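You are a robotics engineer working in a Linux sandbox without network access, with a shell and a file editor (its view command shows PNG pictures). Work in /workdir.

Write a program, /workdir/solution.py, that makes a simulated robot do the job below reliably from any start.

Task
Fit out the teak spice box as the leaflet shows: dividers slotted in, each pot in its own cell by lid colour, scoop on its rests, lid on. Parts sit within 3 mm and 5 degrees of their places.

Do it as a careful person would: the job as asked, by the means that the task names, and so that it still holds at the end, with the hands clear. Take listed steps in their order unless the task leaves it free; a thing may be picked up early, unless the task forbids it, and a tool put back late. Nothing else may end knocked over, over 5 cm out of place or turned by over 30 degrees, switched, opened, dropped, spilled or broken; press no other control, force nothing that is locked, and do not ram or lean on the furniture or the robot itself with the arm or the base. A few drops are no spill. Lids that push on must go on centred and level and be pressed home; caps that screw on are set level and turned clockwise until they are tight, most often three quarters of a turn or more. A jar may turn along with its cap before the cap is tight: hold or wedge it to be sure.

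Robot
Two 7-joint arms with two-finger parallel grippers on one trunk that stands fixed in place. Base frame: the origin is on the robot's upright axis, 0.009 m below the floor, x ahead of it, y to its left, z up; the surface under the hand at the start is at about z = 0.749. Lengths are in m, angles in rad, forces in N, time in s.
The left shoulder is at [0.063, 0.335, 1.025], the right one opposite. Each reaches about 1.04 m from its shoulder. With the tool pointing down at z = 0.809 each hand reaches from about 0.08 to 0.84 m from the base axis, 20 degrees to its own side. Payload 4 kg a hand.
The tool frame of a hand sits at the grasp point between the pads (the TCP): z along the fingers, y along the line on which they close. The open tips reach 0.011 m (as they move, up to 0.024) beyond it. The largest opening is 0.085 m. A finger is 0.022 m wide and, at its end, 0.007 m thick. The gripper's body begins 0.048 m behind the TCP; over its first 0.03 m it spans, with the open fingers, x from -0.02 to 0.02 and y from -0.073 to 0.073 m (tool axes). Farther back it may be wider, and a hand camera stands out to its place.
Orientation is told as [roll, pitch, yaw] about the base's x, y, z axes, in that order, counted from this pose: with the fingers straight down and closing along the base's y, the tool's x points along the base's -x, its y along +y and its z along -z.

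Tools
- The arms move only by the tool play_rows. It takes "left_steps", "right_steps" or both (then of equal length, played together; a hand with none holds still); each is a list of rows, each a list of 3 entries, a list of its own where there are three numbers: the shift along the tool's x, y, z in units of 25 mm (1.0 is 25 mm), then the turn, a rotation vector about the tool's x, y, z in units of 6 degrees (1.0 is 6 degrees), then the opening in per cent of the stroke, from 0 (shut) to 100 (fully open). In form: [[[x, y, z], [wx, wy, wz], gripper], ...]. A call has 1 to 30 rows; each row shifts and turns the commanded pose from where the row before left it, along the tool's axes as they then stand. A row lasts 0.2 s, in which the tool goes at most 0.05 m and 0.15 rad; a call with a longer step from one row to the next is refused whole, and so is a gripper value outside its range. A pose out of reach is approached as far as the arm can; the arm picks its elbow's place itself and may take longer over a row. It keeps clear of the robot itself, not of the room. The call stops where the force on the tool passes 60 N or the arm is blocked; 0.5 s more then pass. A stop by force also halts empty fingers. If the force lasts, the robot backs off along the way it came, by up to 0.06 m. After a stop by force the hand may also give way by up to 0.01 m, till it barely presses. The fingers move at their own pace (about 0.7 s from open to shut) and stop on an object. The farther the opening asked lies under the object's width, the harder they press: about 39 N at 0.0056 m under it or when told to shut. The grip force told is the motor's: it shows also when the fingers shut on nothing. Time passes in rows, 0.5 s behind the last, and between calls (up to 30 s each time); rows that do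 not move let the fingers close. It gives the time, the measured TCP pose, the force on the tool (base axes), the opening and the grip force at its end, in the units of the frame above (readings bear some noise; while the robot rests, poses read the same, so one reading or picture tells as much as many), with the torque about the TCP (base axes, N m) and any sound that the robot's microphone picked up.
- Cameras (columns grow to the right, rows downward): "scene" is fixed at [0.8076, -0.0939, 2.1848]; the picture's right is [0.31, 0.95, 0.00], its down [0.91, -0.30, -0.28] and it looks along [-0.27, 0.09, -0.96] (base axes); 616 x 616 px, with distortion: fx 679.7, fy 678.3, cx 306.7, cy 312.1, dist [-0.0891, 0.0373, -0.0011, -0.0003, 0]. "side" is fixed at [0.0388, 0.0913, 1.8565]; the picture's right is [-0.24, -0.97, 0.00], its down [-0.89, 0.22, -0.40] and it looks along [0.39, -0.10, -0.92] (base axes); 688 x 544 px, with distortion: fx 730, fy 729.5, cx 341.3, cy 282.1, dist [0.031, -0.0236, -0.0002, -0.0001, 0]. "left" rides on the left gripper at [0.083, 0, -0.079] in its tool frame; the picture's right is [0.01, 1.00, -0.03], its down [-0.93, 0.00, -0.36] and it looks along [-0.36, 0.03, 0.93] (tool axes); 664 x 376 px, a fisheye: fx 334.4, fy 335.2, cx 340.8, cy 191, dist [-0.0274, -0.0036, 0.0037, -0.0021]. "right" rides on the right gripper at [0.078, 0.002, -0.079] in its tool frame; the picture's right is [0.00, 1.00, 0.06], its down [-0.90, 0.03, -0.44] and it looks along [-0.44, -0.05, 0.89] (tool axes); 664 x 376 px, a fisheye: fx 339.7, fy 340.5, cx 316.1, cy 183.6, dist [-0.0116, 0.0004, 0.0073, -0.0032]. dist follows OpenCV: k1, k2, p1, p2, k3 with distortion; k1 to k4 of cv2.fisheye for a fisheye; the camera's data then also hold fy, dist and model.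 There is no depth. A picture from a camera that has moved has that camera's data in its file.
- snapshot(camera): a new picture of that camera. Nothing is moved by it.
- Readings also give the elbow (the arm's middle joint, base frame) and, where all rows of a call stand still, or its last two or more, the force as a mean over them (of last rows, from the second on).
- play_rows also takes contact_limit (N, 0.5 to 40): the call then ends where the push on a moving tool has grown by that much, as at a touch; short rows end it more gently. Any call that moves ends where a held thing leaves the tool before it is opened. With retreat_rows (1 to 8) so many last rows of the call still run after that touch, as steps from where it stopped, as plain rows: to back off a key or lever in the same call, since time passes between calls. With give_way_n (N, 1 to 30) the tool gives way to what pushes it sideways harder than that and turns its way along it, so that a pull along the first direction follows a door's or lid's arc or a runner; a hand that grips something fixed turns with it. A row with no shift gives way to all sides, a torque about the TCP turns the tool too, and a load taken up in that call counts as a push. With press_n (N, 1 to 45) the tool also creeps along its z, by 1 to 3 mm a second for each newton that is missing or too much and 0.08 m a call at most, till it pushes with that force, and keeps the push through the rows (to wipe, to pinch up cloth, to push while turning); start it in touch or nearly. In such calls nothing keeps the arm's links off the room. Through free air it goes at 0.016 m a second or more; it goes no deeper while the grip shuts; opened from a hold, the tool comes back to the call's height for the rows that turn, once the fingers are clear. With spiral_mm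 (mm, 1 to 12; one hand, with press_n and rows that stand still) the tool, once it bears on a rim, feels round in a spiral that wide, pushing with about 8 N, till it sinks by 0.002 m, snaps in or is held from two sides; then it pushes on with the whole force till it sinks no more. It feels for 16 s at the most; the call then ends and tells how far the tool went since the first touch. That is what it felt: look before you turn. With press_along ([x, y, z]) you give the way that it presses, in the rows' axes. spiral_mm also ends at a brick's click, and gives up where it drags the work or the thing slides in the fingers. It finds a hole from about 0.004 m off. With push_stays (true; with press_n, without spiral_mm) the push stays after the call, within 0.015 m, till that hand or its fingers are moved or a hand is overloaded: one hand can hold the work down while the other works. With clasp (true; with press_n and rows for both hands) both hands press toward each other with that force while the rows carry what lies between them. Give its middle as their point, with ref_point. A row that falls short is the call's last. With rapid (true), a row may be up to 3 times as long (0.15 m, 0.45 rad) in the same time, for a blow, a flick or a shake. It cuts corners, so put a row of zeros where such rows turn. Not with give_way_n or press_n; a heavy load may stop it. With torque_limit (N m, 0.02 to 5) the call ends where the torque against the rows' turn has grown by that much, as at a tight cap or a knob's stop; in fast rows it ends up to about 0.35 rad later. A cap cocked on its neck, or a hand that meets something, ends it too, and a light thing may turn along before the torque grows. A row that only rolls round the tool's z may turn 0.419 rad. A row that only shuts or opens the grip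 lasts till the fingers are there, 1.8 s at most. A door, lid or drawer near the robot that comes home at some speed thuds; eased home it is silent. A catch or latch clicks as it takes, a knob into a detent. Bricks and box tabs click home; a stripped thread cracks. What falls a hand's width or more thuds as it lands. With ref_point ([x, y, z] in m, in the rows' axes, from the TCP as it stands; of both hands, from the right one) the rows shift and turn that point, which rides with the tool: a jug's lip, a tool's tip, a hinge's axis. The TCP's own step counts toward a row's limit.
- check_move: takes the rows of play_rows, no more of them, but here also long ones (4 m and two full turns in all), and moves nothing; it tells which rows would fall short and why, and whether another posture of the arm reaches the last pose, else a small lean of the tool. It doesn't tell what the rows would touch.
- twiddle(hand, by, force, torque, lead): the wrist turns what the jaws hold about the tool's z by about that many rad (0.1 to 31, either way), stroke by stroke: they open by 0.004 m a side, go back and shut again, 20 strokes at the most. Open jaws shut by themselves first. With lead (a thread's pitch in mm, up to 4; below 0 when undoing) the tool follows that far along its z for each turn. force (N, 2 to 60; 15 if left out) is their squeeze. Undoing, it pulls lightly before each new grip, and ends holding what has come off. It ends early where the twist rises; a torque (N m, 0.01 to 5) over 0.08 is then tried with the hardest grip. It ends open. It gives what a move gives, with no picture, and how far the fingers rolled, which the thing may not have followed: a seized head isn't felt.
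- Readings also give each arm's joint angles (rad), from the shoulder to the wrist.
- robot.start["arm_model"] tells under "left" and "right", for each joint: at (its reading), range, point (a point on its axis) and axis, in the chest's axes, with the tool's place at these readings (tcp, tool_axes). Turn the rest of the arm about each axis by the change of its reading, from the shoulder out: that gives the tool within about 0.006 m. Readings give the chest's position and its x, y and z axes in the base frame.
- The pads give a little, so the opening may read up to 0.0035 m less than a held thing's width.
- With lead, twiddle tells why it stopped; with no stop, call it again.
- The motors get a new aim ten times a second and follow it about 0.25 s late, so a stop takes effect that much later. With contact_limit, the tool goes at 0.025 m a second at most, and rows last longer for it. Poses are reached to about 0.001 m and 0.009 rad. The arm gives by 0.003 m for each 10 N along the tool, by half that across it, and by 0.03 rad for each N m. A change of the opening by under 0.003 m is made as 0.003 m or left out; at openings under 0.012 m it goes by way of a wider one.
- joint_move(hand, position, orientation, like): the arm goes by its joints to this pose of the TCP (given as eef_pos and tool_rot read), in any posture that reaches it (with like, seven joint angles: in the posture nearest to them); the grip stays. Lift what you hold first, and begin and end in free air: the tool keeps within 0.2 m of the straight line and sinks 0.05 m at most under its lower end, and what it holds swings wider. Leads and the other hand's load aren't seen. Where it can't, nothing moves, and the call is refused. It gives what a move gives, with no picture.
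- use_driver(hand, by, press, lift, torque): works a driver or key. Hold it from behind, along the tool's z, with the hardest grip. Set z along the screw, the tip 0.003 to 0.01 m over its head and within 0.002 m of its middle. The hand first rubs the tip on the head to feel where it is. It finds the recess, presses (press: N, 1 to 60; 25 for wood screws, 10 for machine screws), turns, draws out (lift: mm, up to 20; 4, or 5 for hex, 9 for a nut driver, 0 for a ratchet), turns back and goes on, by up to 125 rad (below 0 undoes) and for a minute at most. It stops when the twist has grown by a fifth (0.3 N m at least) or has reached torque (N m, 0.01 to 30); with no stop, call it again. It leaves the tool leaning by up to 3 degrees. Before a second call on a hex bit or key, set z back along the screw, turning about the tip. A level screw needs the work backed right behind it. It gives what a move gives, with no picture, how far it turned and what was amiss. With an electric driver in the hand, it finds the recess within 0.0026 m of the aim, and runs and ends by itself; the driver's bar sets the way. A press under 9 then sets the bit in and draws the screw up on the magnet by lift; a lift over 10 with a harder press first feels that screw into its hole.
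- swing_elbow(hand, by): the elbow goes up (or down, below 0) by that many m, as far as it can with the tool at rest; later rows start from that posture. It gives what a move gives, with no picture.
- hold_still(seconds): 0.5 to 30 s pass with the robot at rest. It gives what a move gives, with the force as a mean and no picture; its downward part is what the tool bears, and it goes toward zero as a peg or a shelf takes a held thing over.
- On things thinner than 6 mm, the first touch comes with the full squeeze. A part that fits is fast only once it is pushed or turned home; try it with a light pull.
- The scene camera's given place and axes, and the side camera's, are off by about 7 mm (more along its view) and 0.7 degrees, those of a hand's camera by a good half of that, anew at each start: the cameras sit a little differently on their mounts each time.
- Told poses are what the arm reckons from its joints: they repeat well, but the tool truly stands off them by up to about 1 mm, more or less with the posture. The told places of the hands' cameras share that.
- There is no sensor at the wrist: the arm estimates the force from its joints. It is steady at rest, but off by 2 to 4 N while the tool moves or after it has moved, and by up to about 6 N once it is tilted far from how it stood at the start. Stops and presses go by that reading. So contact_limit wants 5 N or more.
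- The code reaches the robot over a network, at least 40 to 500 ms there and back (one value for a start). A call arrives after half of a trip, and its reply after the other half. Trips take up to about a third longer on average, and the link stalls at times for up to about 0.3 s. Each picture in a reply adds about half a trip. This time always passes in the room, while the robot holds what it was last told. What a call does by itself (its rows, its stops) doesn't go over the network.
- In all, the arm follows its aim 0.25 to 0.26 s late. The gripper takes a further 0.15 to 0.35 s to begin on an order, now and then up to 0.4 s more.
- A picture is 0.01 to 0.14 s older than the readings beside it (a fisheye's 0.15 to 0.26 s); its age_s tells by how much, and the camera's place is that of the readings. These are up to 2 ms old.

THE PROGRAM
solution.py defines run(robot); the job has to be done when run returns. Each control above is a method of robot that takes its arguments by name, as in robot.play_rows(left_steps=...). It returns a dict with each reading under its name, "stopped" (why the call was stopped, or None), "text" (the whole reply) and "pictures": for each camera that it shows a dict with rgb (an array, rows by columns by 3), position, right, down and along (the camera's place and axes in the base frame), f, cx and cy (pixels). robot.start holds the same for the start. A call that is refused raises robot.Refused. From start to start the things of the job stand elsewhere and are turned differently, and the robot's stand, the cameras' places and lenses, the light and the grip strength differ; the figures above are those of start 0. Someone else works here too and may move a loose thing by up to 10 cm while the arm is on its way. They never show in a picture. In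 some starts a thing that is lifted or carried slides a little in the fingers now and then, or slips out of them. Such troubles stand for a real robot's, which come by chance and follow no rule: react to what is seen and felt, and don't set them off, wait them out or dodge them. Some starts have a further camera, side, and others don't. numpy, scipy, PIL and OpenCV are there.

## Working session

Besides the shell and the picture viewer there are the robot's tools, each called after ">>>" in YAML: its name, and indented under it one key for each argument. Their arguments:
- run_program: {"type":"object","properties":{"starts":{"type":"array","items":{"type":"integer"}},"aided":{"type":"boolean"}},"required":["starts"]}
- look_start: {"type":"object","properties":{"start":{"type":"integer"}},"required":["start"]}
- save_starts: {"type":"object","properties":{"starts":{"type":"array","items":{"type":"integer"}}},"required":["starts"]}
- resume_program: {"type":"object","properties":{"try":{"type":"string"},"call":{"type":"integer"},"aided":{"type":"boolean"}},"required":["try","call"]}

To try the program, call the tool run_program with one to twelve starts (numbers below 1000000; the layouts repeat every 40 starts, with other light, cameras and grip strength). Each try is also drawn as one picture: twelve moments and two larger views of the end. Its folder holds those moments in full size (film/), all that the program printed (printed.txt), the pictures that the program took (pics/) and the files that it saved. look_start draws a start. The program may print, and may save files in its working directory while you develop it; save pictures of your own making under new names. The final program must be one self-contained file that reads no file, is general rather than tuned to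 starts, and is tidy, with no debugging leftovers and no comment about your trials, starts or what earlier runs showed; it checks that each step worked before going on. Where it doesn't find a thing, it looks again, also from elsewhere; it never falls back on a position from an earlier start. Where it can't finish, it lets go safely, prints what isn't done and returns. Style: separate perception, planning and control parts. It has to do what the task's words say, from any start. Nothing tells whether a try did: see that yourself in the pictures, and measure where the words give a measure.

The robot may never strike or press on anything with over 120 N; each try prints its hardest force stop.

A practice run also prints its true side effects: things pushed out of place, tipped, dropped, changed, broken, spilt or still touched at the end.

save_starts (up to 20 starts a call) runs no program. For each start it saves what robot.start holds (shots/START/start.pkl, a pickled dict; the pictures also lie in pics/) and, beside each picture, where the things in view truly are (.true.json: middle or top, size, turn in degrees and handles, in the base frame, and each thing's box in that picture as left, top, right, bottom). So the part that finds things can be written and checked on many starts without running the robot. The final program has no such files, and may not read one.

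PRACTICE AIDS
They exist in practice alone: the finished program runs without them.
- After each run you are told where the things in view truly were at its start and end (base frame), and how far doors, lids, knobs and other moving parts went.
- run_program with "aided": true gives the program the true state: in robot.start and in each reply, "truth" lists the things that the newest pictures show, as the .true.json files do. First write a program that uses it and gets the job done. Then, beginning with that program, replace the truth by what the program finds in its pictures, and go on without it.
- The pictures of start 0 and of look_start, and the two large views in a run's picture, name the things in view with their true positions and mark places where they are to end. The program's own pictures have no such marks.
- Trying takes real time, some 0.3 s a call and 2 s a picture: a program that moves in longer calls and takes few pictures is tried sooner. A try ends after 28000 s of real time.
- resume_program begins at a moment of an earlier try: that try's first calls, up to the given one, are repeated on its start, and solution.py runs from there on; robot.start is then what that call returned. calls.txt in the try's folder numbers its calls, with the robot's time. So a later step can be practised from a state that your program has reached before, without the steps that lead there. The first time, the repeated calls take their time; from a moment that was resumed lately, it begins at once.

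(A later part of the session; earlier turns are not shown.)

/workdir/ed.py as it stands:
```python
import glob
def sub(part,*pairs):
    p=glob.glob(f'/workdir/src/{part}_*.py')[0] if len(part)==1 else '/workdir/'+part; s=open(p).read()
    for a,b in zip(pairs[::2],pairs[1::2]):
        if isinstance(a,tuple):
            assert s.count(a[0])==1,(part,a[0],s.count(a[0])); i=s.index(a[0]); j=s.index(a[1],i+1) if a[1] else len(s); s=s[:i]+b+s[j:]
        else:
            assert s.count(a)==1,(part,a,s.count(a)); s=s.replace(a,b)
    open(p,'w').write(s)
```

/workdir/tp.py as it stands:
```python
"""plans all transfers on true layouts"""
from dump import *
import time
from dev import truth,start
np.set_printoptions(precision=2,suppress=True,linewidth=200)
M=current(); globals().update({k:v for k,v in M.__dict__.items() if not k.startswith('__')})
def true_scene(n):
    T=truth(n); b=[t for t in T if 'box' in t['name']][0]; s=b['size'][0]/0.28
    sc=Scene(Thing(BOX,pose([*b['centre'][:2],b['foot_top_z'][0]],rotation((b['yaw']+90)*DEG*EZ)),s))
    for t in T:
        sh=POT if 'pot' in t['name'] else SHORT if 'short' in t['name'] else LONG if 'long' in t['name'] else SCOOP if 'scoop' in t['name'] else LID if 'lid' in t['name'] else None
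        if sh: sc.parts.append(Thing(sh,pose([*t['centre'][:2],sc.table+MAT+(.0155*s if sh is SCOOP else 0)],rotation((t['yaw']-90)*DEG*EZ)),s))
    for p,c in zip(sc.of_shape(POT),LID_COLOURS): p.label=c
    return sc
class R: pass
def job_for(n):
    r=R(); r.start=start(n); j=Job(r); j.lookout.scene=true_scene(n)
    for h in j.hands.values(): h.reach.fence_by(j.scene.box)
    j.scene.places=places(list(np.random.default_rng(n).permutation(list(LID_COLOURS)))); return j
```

```bash
cd /workdir && cat src/f_reach.py devtail.py mk.sh; sed -n 1,60p fake.py
```

```text
# ======================================================================================
# Planning: reach and paths
# ======================================================================================

def pointing_down(yaw, pitch=0.0):
    return rotation(yaw * EZ) @ rotation(pitch * EY) @ FINGERS_DOWN


def gap_between(points, others):
    return length(points[:, None] - others).min()


class Reach:
    """Where one arm works at ease, judged by its joint angles with the elbow up.

    A rack hangs on the wall beside the left shoulder, so that arm leans its elbow inward and stays behind a fence.
    """

    def __init__(self, start, side):
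        model = start["arm_model"][side]
        self.sign, self.elbow_in = (1, 24 * DEG) if side == "left" else (-1, 0.0)
        self.points, self.axes = np.add(model["point"], start["chest position"]), unit(np.array(model["axis"]))
        self.angles = np.array(model["at"])
        self.tool = pose(np.add(model["tcp"], start["chest position"]), tool_axes(start[side + "_tool_rot"]))
        self.shoulder = self.points[1]
        self.upper, self.fore, self.hand = length(np.diff([*self.points[1::2], self.tool[:3, 3]], axis=0))
        self.limits = np.array(model["range"])[:, 1]
        self.nearest = length(self.upper * EX + self.fore * rotation(self.limits[3] * EZ)[:, 0]) + 0.012
        self.farthest = self.upper + self.fore - 0.012
        self.fence = np.array([0.55, self.shoulder[1] - 0.015])

    def fence_by(self, box):
        """Sets the fence's corner by the box, which tells where in the room the robot stands."""
        self.fence = np.array([box.middle[0] - 0.19, max(box.middle[1] + 0.385, self.fence[1])])

    def overhang(self, point):
        if self.sign < 0:
            return -1.0
        return point[1] - self.fence[1] - np.clip(point[0] - self.fence[0], 0, 0.17)

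    def wrist(self, frame):
        return frame[:3, 3] - self.hand * frame[:3, 2]

    def bearing(self, point):
        return heading(point - self.shoulder)

    def margin(self, frame):
        span = length(self.wrist(frame) - self.shoulder)
        return min(span - self.nearest, self.farthest - span)

    def _elbow_axes(self, frame):
        """Toward the wrist, and square to that upward and inward."""
        ahead = unit(self.wrist(frame) - self.shoulder)
        inward = unit(np.cross(ahead, EZ))
        return np.array([ahead, np.cross(inward, ahead), self.sign * inward])

    def _links(self, frame):
        """The upper arm and the forearm, with the elbow where it belongs."""
        axes = self._elbow_axes(frame)
        span = np.clip(length(self.wrist(frame) - self.shoulder), self.nearest, self.farthest)
        along = (span ** 2 + self.upper ** 2 - self.fore ** 2) / (2 * span)
        off = math.sqrt(self.upper ** 2 - along ** 2)
        upper = np.array([along, off * math.cos(self.elbow_in), off * math.sin(self.elbow_in)]) @ axes
        return np.array([upper, span * axes[0] - upper])

    def skeleton(self, frame, elbow=None):
        """Points along the arm, the hand and its camera."""
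        elbow = self.shoulder + self._links(frame)[0] if elbow is None else elbow
        corners = [self.shoulder, elbow, self.wrist(frame), *carry(frame, [(0, 0, -0.03), (0.08, 0, -0.09)])]
        return np.vstack([np.linspace(first, second, 8) for first, second in zip(corners, corners[1:])])

    def joints(self, frame):
        links = unit(self._links(frame))
        bend = swing(*links)
        upper, fore = (np.c_[np.cross(unit(bend), link), unit(bend), link] for link in links)
        first, last = (Rotation.from_matrix(turn).as_euler("ZYZ")
                       for turn in (upper, fore.T @ frame[:3, :3] * [-1, -1, 1]))
        return np.r_[first, length(bend), last] * [-self.sign, 1, self.sign, 1, self.sign, 1, self.sign]

    def spare(self, frame):
        """How far each joint stays from its end."""
        return self.limits - np.abs(self.joints(frame))

    def strain(self, frame):
        """0 at ease, about 1 close to a joint's end or in an awkward posture, infinite out of reach."""
        margin, wrist = self.margin(frame), self.wrist(frame)
        overhang, other_shoulder = self.overhang(wrist), self.shoulder * [1, -1, 1]
        crowding = max(0.24 - length((wrist - other_shoulder)[:2]), 0.19 - length(wrist[:2]))
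        if margin < 0 or overhang > 0.005 or crowding > 0:
            return math.inf
        joints = self.joints(frame)
        spare = self.limits - np.abs(joints)
        forward = joints[1] * math.cos(self.sign * joints[0] + self.bearing(wrist))
        troubles = [1 - margin / 0.04, 1.3 - spare[5] / 0.25, 1.3 - spare[6] / 0.55, 1.5 - joints[5] / 0.2,
                    1 - forward / 0.12, 0.5 + overhang / 0.03, 1 + crowding / 0.05]
        return (np.maximum(troubles, 0) ** 2).sum() if spare.min() > 0.03 else math.inf

    def _forward(self, angles):
        """The tool's frame at the joint angles, with the places and axes of the joints."""
        chain, points, axes = pose(), [], []
        for point, axis, change in zip(self.points, self.axes, angles - self.angles):
            points.append(carry(chain, point))
            axes.append(chain[:3, :3] @ axis)
            chain = chain @ pose(point) @ turned(axis * change) @ pose(-point)
        return chain @ self.tool, np.array(points), np.array(axes)

    def easy_stretch(self, angles, frames):
        """How many of the frames the arm follows, moving its joints the least, before its elbow has drifted off."""
        for count, frame in enumerate(frames):
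            for share in (0.4, 1.0, 1.0):
                tool, points, axes = self._forward(angles)
                jacobian = np.c_[np.cross(axes, tool[:3, 3] - points), axes].T
                angles = angles + share * np.linalg.lstsq(jacobian, difference(frame, tool), rcond=1e-3)[0]
            _, upward, inward = self._elbow_axes(frame) @ (points[3] - self.shoulder)
            drift = (math.atan2(inward, upward) - self.elbow_in) / DEG
            spare = (self.limits - np.abs(angles)).min()
            cramped = min(spare, angles[5]) < 0 or (abs(drift) > 5 and (spare < 0.05 or angles[5] < 0.25))
            if abs(drift) > 32 or cramped or (drift < -5 and self.overhang(points[3]) > 0):
                return count
        return len(frames)

    def split(self, frame):
        """The tool's yaw, counted within the wrist's range, and its lean as a rotation vector in the yawed axes."""
        slant, bearing = swing(-EZ, frame[:3, 2]), self.bearing(self.wrist(frame))
        yaw = heading(-rotation(-slant) @ frame[:3, 0])
        return (yaw - bearing) % (-2 * math.pi) + bearing, rotation(-yaw * EZ) @ slant

    def drawn_in(self, frame, slack=0.005, over_fence=0.005):
        """The frame, shifted level until the wrist gets there and is behind the fence."""
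        frame = pose(-max(self.overhang(self.wrist(frame)) - over_fence, 0) * EY) @ frame
        wrist = self.wrist(frame) - self.shoulder
        span = np.clip(length(wrist), self.nearest - slack, self.farthest + slack)
        level = wrist * [1, 1, 0]
        return pose(unit(level) * math.sqrt(max(span ** 2 - wrist[2] ** 2, 1e-4)) - level) @ frame

    def path(self, start, goal, step):
        """Frames from start to goal, at most a step apart, that set off and arrive softly."""
        first, last = (np.hstack([frame[:3, 3], *self.split(frame)]) for frame in (start, goal))
        change = last - first
        if separation(start, goal)[1] < 0.6:
            change[3] = math.remainder(change[3], 2 * math.pi)
        even = max(length(change[:3]) / step, (abs(change[3]) + length(change[4:])) / 0.13, 1.0)
        count = math.ceil(even) + (4 if even > 2 else 2)
        speeds = np.minimum(np.minimum(np.arange(1, count + 1), np.arange(count, 0, -1)), 3)
        shares = np.cumsum(speeds) / speeds.sum()
        frames = [pose(state[:3], rotation(state[3] * EZ) @ rotation(state[4:]) @ FINGERS_DOWN)
                  for state in first + np.outer(shares, change)]
        if even > 4 and self._hardship(frames) > 1:
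            arc = self._arc(start, goal, shares)
            frames = arc if self._hardship(arc) + 1 < self._hardship(frames) else frames
        return [self.drawn_in(frame) for frame in frames[:-1]] + [self.drawn_in(goal, 0.011, 0.03)]

    def _hardship(self, frames):
        return sum(min(self.strain(frame), 3) for frame in frames[::2])

    def _arc(self, start, goal, shares):
        """The frames at these shares of a way on which all joints turn evenly, lifted where that way sags."""
        first, last = self.joints(start), self.joints(goal)
        frames = [self._forward(first + share * (last - first))[0] for share in shares]
        heights = start[2, 3] + shares * (goal - start)[2, 3]
        return [at_height(frame, max(frame[2, 3], height)) for frame, height in zip(frames, heights)]

    def clear_way(self, start, goal, skin, level, obstacles):
        """Both frames, raised so that on the way the skin (points in the tool's frame) clears level and obstacles."""
        for least in level + np.arange(0, 0.26, 0.02):
            ends = [raised(frame, max(0.0, least - carry(frame, skin)[:, 2].min())) for frame in (start, goal)]
            swept = np.array([carry(frame, skin) for frame in [ends[0], *self.path(*ends, 0.03)]])
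            rooms = obstacles.distance(swept).reshape(swept.shape[:2]).min(1)
            if swept[..., 2].min() > level - 0.004 and rooms.min() > 0.7 * min(rooms[0], rooms[-1], 0.04):
                break
        return ends

    def parked(self):
        """High above the table, out of the other arm's way."""
        axes = rotation(-55 * DEG * EY) @ pointing_down(-math.pi)
        return pose(self.shoulder + [0.41, -0.04, 0.46] + self.hand * axes[:, 2], axes)


def facing(mount, target, distance, axes):
    """The tool's frame, with these axes, whose camera looks at the target."""
    sight = mount[:3, :3] @ unit(np.array([0, -0.05, 1]))
    return pose(target - axes @ (mount[:3, 3] + distance * sight), axes)


def looking(reach, mount, target, distance, axes, obstacles):
    """A frame that faces the target, swung about it and drawn back as far as reach and obstacles demand."""
    hinge, best = unit(np.cross(EZ, target - reach.shoulder)), (4.0, reach.parked())
    changes = itertools.product(range(-54, 55, 3), range(0, 37, 6), range(-60, 61, 30), (0, 0.08, 0.16))
    for out, inward, spin, back in sorted(changes, key=lambda change: length(np.multiply(change, (1, 1, 0.8, 400)))):
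        turn = rotation((out * hinge + reach.sign * inward * EX) * DEG) @ rotation(spin * DEG * EZ)
        frame = facing(mount, target, distance + back, turn @ axes)
        strain = reach.strain(frame) + 0.8 * (reach.margin(frame) < 0.025)
        if strain < best[0] and obstacles.near(frame[:3, 3], 0.2).distance(carry(frame, OPEN_HAND)).min() > 0.025:
            best = (strain, frame)
        if best[0] < 0.8:
            break
    return best[1]


def watch_post(reach, mount, now, load, worker, worker_skeleton, obstacles):
    """A frame that faces the other hand's load from the side, as squarely to that hand's pads as there is room for."""
    options, target, screen = [], load.middle, WRIST_SOLIDS.placed(worker)
    for azimuth, pitch, distance in itertools.product(range(15, 166, 15), (-30, -18, -5, 8), (0.32, 0.39, 0.48)):
        frame = facing(mount, target, distance, pointing_down((reach.sign * azimuth - 180) * DEG, pitch * DEG))
        eye = carry(frame, mount[:3, 3])
        sight = unit(target - eye)
        cost = 8 * distance - 2 * abs(sight @ worker[:3, 1]) - sight[2] + 3 * screen.hide(eye, load.core(), 0.01).mean()
        for roll in range(-90, 91, 45):
            axes = rotation(roll * DEG * sight) @ frame[:3, :3]
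            options.append((cost + abs(roll) / 120, facing(mount, target, distance, axes)))
    best = (math.inf, reach.parked())
    for cost, frame in sorted(options, key=lambda option: option[0]):
        if cost >= best[0]:
            break
        troubles = [(0.25 - gap_between(reach.skeleton(frame), worker_skeleton)) / 0.035,
                    (0.46 - length(reach.wrist(frame) - reach.shoulder)) / 0.08]
        cost += 3 * reach.strain(frame) + (np.maximum(troubles, 0) ** 2).sum() + 0.4 * separation(frame, now)[1]
        if cost < best[0] and obstacles.near(frame[:3, 3], 0.2).distance(carry(frame, OPEN_HAND)).min() > 0.04:
            best = (cost, frame)
    return best[1]


# ---- development only
import pickle, time, traceback
_run, _LOG, _OUT, _STATE = run, [], [], {"n": 0, "t": 0}
np.set_printoptions(precision=2, suppress=True, linewidth=200)
def note(*a): _OUT.append(f"[{_STATE['n']} {_STATE['t']:.0f}s] " + " ".join(str(x) for x in a))
_print = print
def print(*a): note("PRINT", *a); _print(f"[{_STATE['n']}]", *a)
def _d(a, b): return difference(a, b) / np.r_[[MM] * 3, [DEG] * 3]
class _Rec:
    def __init__(self, robot): self.robot, self.start, self.Refused = robot, robot.start, robot.Refused
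    def __getattr__(self, name):
        def call(**kw):
            _STATE["n"] += 1
            try: r = getattr(self.robot, name)(**kw)
            except self.Refused as e:
                _LOG.append((name, kw, str(e))); note("REFUSED", name, e); raise
            c = dict(r); c["pictures"] = {k: {**p, "rgb": cv2.imencode(".png", np.asarray(p["rgb"]))[1]} for k, p in (r.get("pictures") or {}).items()} if not _STATE.get("replay") else {}
            _LOG.append((name, kw, c)); _STATE["t"] = r.get("time_s", _STATE["t"])
            if r.get("stopped"): note("STOP", r["stopped"][:150], [(s, r[s + "_force"]) for s in ("left", "right") if s + "_steps" in kw])
            if "left_elbow" in r: _STATE["elbow"] = max(_STATE.get("elbow", (0, 0)), (r["left_elbow"][1] * (_STATE["n"] > 6), _STATE["n"]))
            for l in r.get("text", "").split("\n"):
                if any(w in l for w in ("leant", "out of reach", "sound", "heard", "thud")): note("TEXT", l[:150])
            return r
        return call
def _wrap(owner, name, after):
    f = getattr(owner, name) if not isinstance(owner, dict) else owner[name]
    def g(*a, **k):
        pre = after(*a, **k); next(pre); r = None
        try:
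            r = f(*a, **k); return r
        finally:
            try: pre.send(r)
            except StopIteration: pass
    if isinstance(owner, dict): owner[name] = g
    else: setattr(owner, name, g)
_FITS = []
def _a(things, views, plays, others=(), reach=12):
    f0 = things[0].frame; m = yield
    _STATE["fit"] = f"{things[0].shape.kind} sup {m.support(things[0]):.2f} " + " ".join(f"{m.support(things[0], v):.2f}/{len(m.found(things[0], v))}" for v in views)
    _FITS.append((_STATE["n"], replace(things[0]), views, [replace(o) for o in others], m.support(things[0]))) if _STATE.get("keep") else None
    if _STATE.get("loud"): note("   fit", _STATE["fit"], "moved", _d(things[0].frame, f0))
_wrap(globals(), "fit", _a)
def _a(box, views):
    r = yield
    note("calibrate", box.frame[:3, 3] / MM, round(heading(box.frame[:3, 0]) / DEG, 2), round(box.scale, 4), _STATE["fit"], r and {k: _d(v, pose()) for k, v in r.items()})
_wrap(globals(), "calibrate", _a)
def _a(colours):
    r = yield
    if len(colours) == 12: note("colours", *r[0], round(r[1]))
_wrap(globals(), "name_colours", _a)
def _a(self, views):
    r = yield
    note("leaflet", r, _STATE["fit"])
_wrap(Scene, "find_leaflet", _a)
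def _a(self, thing, views, *a):
    f0 = thing.frame; r = yield
    note("track", thing.label, r, _STATE["fit"], "moved", _d(thing.frame, f0))
_wrap(Scene, "track", _a)
def _a(self, part, *a):
    r = yield
    part.merit = r[0]
_wrap(Scene, "_examine", _a)
def _desc(part): return f"{part.shape.kind} {getattr(part, 'merit', 0):.2f} {getattr(part, 'info', '')} {np.round(part.middle / MM, 1)} lean {lean(part.frame) / DEG:.1f} x {part.frame[:3, 0]} z {part.frame[:3, 2]}"
def _a(self, part, views):
    yield
    note("add", _desc(part), part.label, part.colour)
_wrap(Scene, "_add", _a)
def _a(self, part):
    note("lose", part.shape.kind, part.label); yield
_wrap(Scene, "lose", _a)
def _a(self, *a):
    r = yield
    for part in r: note("lead", _desc(part))
_wrap(Scene, "leads", _a)
def _a(self, *a):
    r = yield
    note("seek_box", r, self.box.frame[:3, 3] / MM)
_wrap(Scene, "seek_box", _a)
def _a(self, centre, *a):
    note("survey", centre, "cpu", round(time.process_time())); yield
_wrap(Lookout, "survey", _a)
def _a(self, point, shape, *a):
    note("inspect", point, shape.kind); yield
_wrap(Lookout, "inspect", _a)
def _a(self, *a, **k):
    _STATE["loud"] = 1; yield
    _STATE["loud"] = 0
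_wrap(Handling, "find_box", _a); _wrap(Handling, "find_in_hand", _a)
def _a(self):
    t = self.transfer
    def tell(st):
        yaw, slant = self.lookout.hands[st.side].reach.split(st.frame)
        return f"{st.side} cost {st.cost:.2f} gap {st.gap / MM} yaw {yaw / DEG:.0f} tilt {length(slant) / DEG:.0f} hold {st.hold.frame[:3, 3] / MM}"
    note(f"take cost {t.cost:.2f}:", tell(t.take), "->", tell(t.put), "" if t.meeting is None else f"MEETING {t.meeting[:3, 3]}")
    yield
_wrap(Handling, "take", _a)
def _a(self, stance):
    yield
    note("  width", round(self.hand.width / MM, 1), "of", round(self.width / MM, 1), "err", _d(self.hand.frame, stance.frame), "force", self.hand.readings[self.hand.side + "_force"])
_wrap(Handling, "note_grasp", _a)
def _a(self, place):
    yield
    note("  inserted", _d(self.hand.frame, self.seat(place)), "force", self.hand.readings[self.hand.side + "_force"], "width", round(self.hand.width / MM, 1))
_wrap(Handling, "insert", _a)
def _a(self, *goals, **k):
    r = yield
    e = separation(self.frame, goals[-1])
    if not r and (e[0] > 0.0045 or e[1] > 0.02): note("  SHORT", self.side, _d(self.frame, goals[-1]), goals[-1][:3, 3], np.array(self.readings[self.side + "_joint angles"]))
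_wrap(Hand, "move", _a)
def _a(self, place):
    note("=====", place.title); yield
    p = self.scene.part_at(place)
    note("  RESULT", place.title, p and _d(p.frame, nearest_twin(place.frame(self.scene.box), p)))
    if _STATE.get("until") == place.title and p or _STATE["n"] > _STATE.get("most", 1400): raise Mishap("dev stop")
_wrap(Job, "attempt", _a)
def run(robot):
    t0, c0 = time.time(), time.process_time()
    try: _run(_Rec(robot))
    except Exception: print(traceback.format_exc()[-900:])
    if not _STATE.get("replay"):
        if "truth" in robot.start:
            for c in robot.start["pictures"]:
                if c in ("scene", "side"): _Rec(robot).snapshot(camera=c)
        print("real", round(time.time() - t0), "cpu", round(time.process_time() - c0), "elbow", _STATE.get("elbow"))
        pickle.dump((dict(robot.start), _LOG), open("log.pkl", "wb")); open("notes.txt", "w").write("\n".join(_OUT) + "\n")
#!/bin/sh
cd /workdir; cat src/*.py devtail.py > solution.py
[ -n "$1" ] && echo "$1" >> solution.py
python -m py_compile solution.py && wc -l solution.py
"""python fake.py starts...: the whole job on a kinematic stand-in, perception stubbed"""
from tp import *
class Bot:
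    class Refused(Exception): pass
    def __init__(s,n):
        s.start=start(n); s.R={k:Reach(s.start,k) for k in('left','right')}; s.q={k:np.array(s.start[k+'_joint angles']) for k in s.R}
        s.w={k:.085 for k in s.R}; s.t=0; s.n=0; s.notes={}; s.title='start'; s.jm=0; s.job=None; s.held={}
    def fk(s,k): return s.R[k]._forward(s.q[k])
    def flag(s,what,val):
        key=(s.title,what); s.notes[key]=min(s.notes.get(key,(9e9,)),(round(val*1e3),s.n))
    def read(s):
        r={'stopped':None,'time_s':s.t,'text':''}
        for k in s.R:
            f,P,_=s.fk(k); r.update({k+'_eef_pos':f[:3,3],k+'_tool_rot':Rotation.from_matrix(f[:3,:3]@FINGERS_DOWN).as_euler('xyz'),k+'_width':max(s.w[k],s.held.get(k,0)),k+'_joint angles':s.q[k],k+'_elbow':P[3],k+'_force':[0,0,0]})
        return r
    def ik(s,k,f,shares):
        R=s.R[k]
        for sh in shares:
            tool,P,A=s.fk(k); J=np.c_[np.cross(A,tool[:3,3]-P),A].T; d=np.linalg.lstsq(J,difference(f,tool),rcond=1e-3)[0]
            at=np.abs(s.q[k]+sh*d)>R.limits
            if at.any(): d=np.linalg.lstsq(J*~at,difference(f,tool),rcond=2e-2)[0]
            s.q[k]=np.clip(s.q[k]+sh*d/max(1,np.abs(d).max()/.4),-R.limits,R.limits)
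        e=separation(s.fk(k)[0],f)
        if e[0]>.003 or e[1]>.02: s.flag('short'+k[0],-e[0]-e[1]/10)
    def check(s,k):
        sk={a:s.R[a].skeleton(s.fk(a)[0],s.fk(a)[1][3]) for a in s.R}; g=gap_between(*sk.values()); f,P,_=s.fk(k); sc=s.scene
        if g<.135: s.flag('gap',g)
        if k=='left':
            rel=sk[k][:16]-sc.box.middle; d=length(np.maximum(np.c_[rel[:,0]+.25,.48-rel[:,1]],0))[4:].min()
            if d<.075: s.flag('rack',d)
        if s.q[k][5]<.05: s.flag('flip'+k[0],s.q[k][5]/10)
        if length(P[5][:2])<.17: s.flag('body'+k[0],length(P[5][:2]))
        if P[3][0]<.03: s.flag('elbowback'+k[0],P[3][0])
        pts=carry(f,np.vstack([SKIN,finger_solids(max(s.w[k],s.held.get(k,0))).skin()[::5]]))
        d=sc.leaflet.solids().distance(pts).min()
        if d<.02: s.flag('leaflet'+k[0],d)
        if s.w[k]>.084 and f[2,3]<sc.table+.2:
            d=solids_of(o for o in sc.others() if o is not sc.leaflet).distance(pts).min()
            if d<.008: s.flag('things'+k[0],d)
    def play_rows(s,**kw):
        s.n+=1; s.t+=.7
        for k in s.R:
            f=s.fk(k)[0]
            for i,(a,b,g) in enumerate(kw.get(k+'_steps',[])):
                assert length(a)*.025<=.05 and length(b)*6*DEG<=.15 and 0<=g<=100
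                f=f@pose(np.multiply(a,.025),rotation(np.multiply(b,6*DEG))); s.ik(k,f,(.4,1,1)); s.w[k]=g*.00085; s.t+=.2
                if i%2: s.check(k)
        s.say('rows',kw); return s.read()
    def say(s,what,kw):
        if VERB[0]<=s.n<=VERB[1]: print(s.n,what,*[(k,s.fk(k)[0][:3,3],s.fk(k)[0][:3,2],s.fk(k)[1][3],s.q[k]) for k in s.R if k+'_steps' in kw])
    def joint_move(s,hand,position,orientation,like):
        s.n+=1; q0=s.q[hand]; s.q[hand]=np.clip(like,-s.R[hand].limits,s.R[hand].limits); s.ik(hand,pose(position,tool_axes(orientation)),(1,)*5); q1=s.q[hand]
        for u in np.linspace(0,1,int(np.abs(q1-q0).max()/.15)+2): s.q[hand]=q0+u*(q1-q0); s.check(hand)
        s.t+=1+3.5*np.abs(q1-q0).max(); s.jm+=1
        if np.abs(q1-q0).max()>2 and s.n>4: s.flag('bigjm'+hand[0],-np.abs(q1-q0).max()/100)
        s.say('joint',[hand+'_steps']); return s.read()
VERB=eval(os.environ.get('V','0,0'))
SKIN=WRIST_SOLIDS.skin()[::3]
def setup(n):
    b=Bot(n); sc=b.scene=true_scene(n); B=sc.box; s=B.scale; rng=np.random.default_rng(n)
```

```bash
cd /workdir && sed -n 60,140p fake.py; cat rolls.sh nv.sh; ls; ls runs 2>/dev/null | tail
```

```text
    b=Bot(n); sc=b.scene=true_scene(n); B=sc.box; s=B.scale; rng=np.random.default_rng(n)
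    sc.leaflet=Thing(LEAFLET,pose(B.frame[:3,3]+[.145+.04*s*rng.random(),rng.uniform(-.07,.05),.005],rotation(-60*DEG*EY)),1.)
    l=max(sc.of_shape(LONG),key=lambda p:p.middle[0]); h=max(sc.of_shape(SHORT),key=lambda p:p.middle[0]); up=lambda p:min(twins(p.frame,LONG),key=lambda f:-f[0,0])
    sc.parts+=[Thing(SCOOP,up(l)@pose([.04*s,0,.0157*s]),s),Thing(LID,up(h)@pose([.15*s,0,0]),s)]
    if os.environ.get('LIE'):
        sc.homes0=[replace(p) for p in sc.parts]; r2=np.random.default_rng(n+1000*int(os.environ['LIE']))
        keep=list(r2.choice(sc.of_shape(POT),4,replace=False))+sc.of_shape(LONG)[:1]+sc.of_shape(SHORT)[:1]; sc.parts=[p for p in sc.parts if p.shape is LID]
        for p in keep:
            for _ in range(300):
                q=replace(p,frame=turned(r2.uniform(0,6.28)*EZ)@turned((180 if p.shape is POT and r2.random()<.1 else 90)*DEG*EY))
                xy=B.middle[:2]+[r2.uniform(-.2,.15),r2.uniform(.17,.5)*(-1 if p.shape is SHORT else 1)]
                q.frame=pose([*(xy-q.middle[:2]),sc.table+MAT-q.lowest()])@q.frame
                if solids_of(sc.others()).distance(q.solids().skin()).min()>.02: sc.parts.append(q); break
        M.Lookout.survey_mats=lambda self:setattr(sc,'homes',sc.homes0)
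    j=b.job=Job(b); cols=list(rng.permutation(list(LID_COLOURS)))
    M.Lookout.snap=lambda self,hand:None; M.find_box=lambda *a:B; M.calibrate=lambda *a:{k:pose() for k in b.R}; M.Scene=lambda box:sc
    sc.find_leaflet=sc.track=lambda *a:True; sc.read_leaflet=lambda v:cols; sc.seek=lambda *a:None; sc.missing=lambda:{}; M.Chart=lambda *a:None
    M.Handling.find_box=M.Handling.find_in_hand=M.Handling.is_home=lambda *a:True
    M.Job.inspect_scoop=lambda self:self.lookout.inspect(sc.of_shape(SCOOP)[0].middle,SCOOP); M.Lookout.search=lambda *a:None
    def squeeze(self,w): b.held[self.side]=w; _squeeze(self,w)
    def hand_over(self): b.flag('HO',self.transfer.cost/100); _ho(self)
    def attempt(self,place):
        if not hasattr(b,'all'): b.all=list(sc.places)
        b.title=place.title.replace(' divider','').replace(' ','_') if place.shape is not POT else 'pot%d'%(b.all.index(place)-5)
        for _ in range(3):
            if parts_for(sc,place) and not sc.part_at(place): _attempt(self,place)
        if not sc.part_at(place): sc.places.remove(place)
    M.Hand.squeeze=squeeze; M.Handling.hand_over=hand_over; M.Job.attempt=attempt; M.print=lambda *a:b.flag(str(a[0]),0)
    return b,j
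_squeeze,_attempt,_ho=M.Hand.squeeze,M.Job.attempt,M.Handling.hand_over
if __name__=='__main__':
    for n in map(int,sys.argv[1:]):
        t0=time.time(); b,j=setup(n); j.work()
        print(n,b.scene.box.middle[:2],f't{b.t:.0f} jm{b.jm} cpu{time.time()-t0:.0f}',' '.join(f'{k[0]}:{k[1]}{v[0]}@{v[1]}' for k,v in b.notes.items()),flush=True)
#!/bin/bash
for d in runs/$1_*; do echo -n "${d##*start}: "; awk '/===== scoop/{f=1} /===== lid/{f=0} f' $d/notes.txt | awk '/inserted/{g=1} g' | grep -E "track  True scoop|inserted" | awk '{ if ($0 ~ /inserted/) {printf "| "; s=0; last=""; next}; c=$1; sub(/.*moved/,""); gsub(/[\[\]]/,""); s+=$5; if (c==last) printf "%.0f ", s; last=c} END {print ""}' | cut -c1-200; done
#!/bin/bash
# nv.sh RUN from to [exclude-regex]
grep -vE "${4:-   fit|track [a-z]* True|colours}" runs/${1/\//_start}/notes.txt | awk -F'[][ ]' -v a=$2 -v b=$3 '$2>=a && $2<=b' | sed 's/the commanded pose.*\[(/[(/; s/np.float64//; s/the force on the tool changed by as much as was asked/contact/; s/   */ /g' | cut -c1-190
__pycache__
ba.py
base.py
cal0.pkl
dev.py
devtail.py
dump.py
ed.py
ends.py
er.py
er2.py
er3.py
er4.py
er5.py
er6.py
er7.py
er8.py
ex1.py
ex2.py
ex3.py
ex4.py
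exp_tail.py
fake.py
geo.py
jl.py
kin.py
leaf0.pkl
lib.py
m1.py
m2.py
m3.py
meas.py
mk.sh
mont.py
nv.sh
pics
pv.py
q.py
q2.py
refine.py
rolls.sh
rp.py
runs
sc.py
sd.py
shots
slides.py
slips.py
solution.py
sr.py
src
src_v1
st.py
start0
sv.py
t1.py
t2.py
t3.py
t4.py
t5.py
t6.py
t7.py
t8.py
t9.py
tl.py
tp.py
v
025_start165
025_start168
025_start169
025_start172
025_start175
025_start177
025_start180
025_start183
025_start184
025_start185
```

```bash
cd /workdir && python - <<'E'
from ed import sub
sub('b', '(sign * along - 5, sign * along + 5), heights)', '(sign * along - 6, sign * along + 6), heights)')
E
./mk.sh && (timeout 560 python fake.py 13 20 15 27 28 > /tmp/f1.txt 2>&1 & timeout 560 python fake.py 30 31 32 33 34 > /tmp/f2.txt 2>&1; wait; cat /tmp/f1.txt /tmp/f2.txt)
```

```text
2396 solution.py
13 [0.53 0.07] t1079 jm5 cpu97 
20 [ 0.6  -0.03] t793 jm3 cpu61 start:rack68@3
15 [ 0.47 -0.01] t813 jm4 cpu62 pot0:leafletl17@115 pot5:leafletl19@178
27 [0.6  0.01] t829 jm5 cpu56 start:rack17@3
28 [ 0.47 -0.04] t817 jm3 cpu93 pot9:leafletl19@242
30 [0.51 0.04] t838 jm4 cpu101 
31 [0.58 0.01] t801 jm5 cpu96 
32 [ 0.68 -0.01] t846 jm8 cpu86 start:rack9@3
33 [ 0.68 -0.05] t817 jm3 cpu61 start:gap131@3 left_short:rack74@59 pot1:flipl-5@130
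34 [0.53 0.  ] t837 jm5 cpu115 
```

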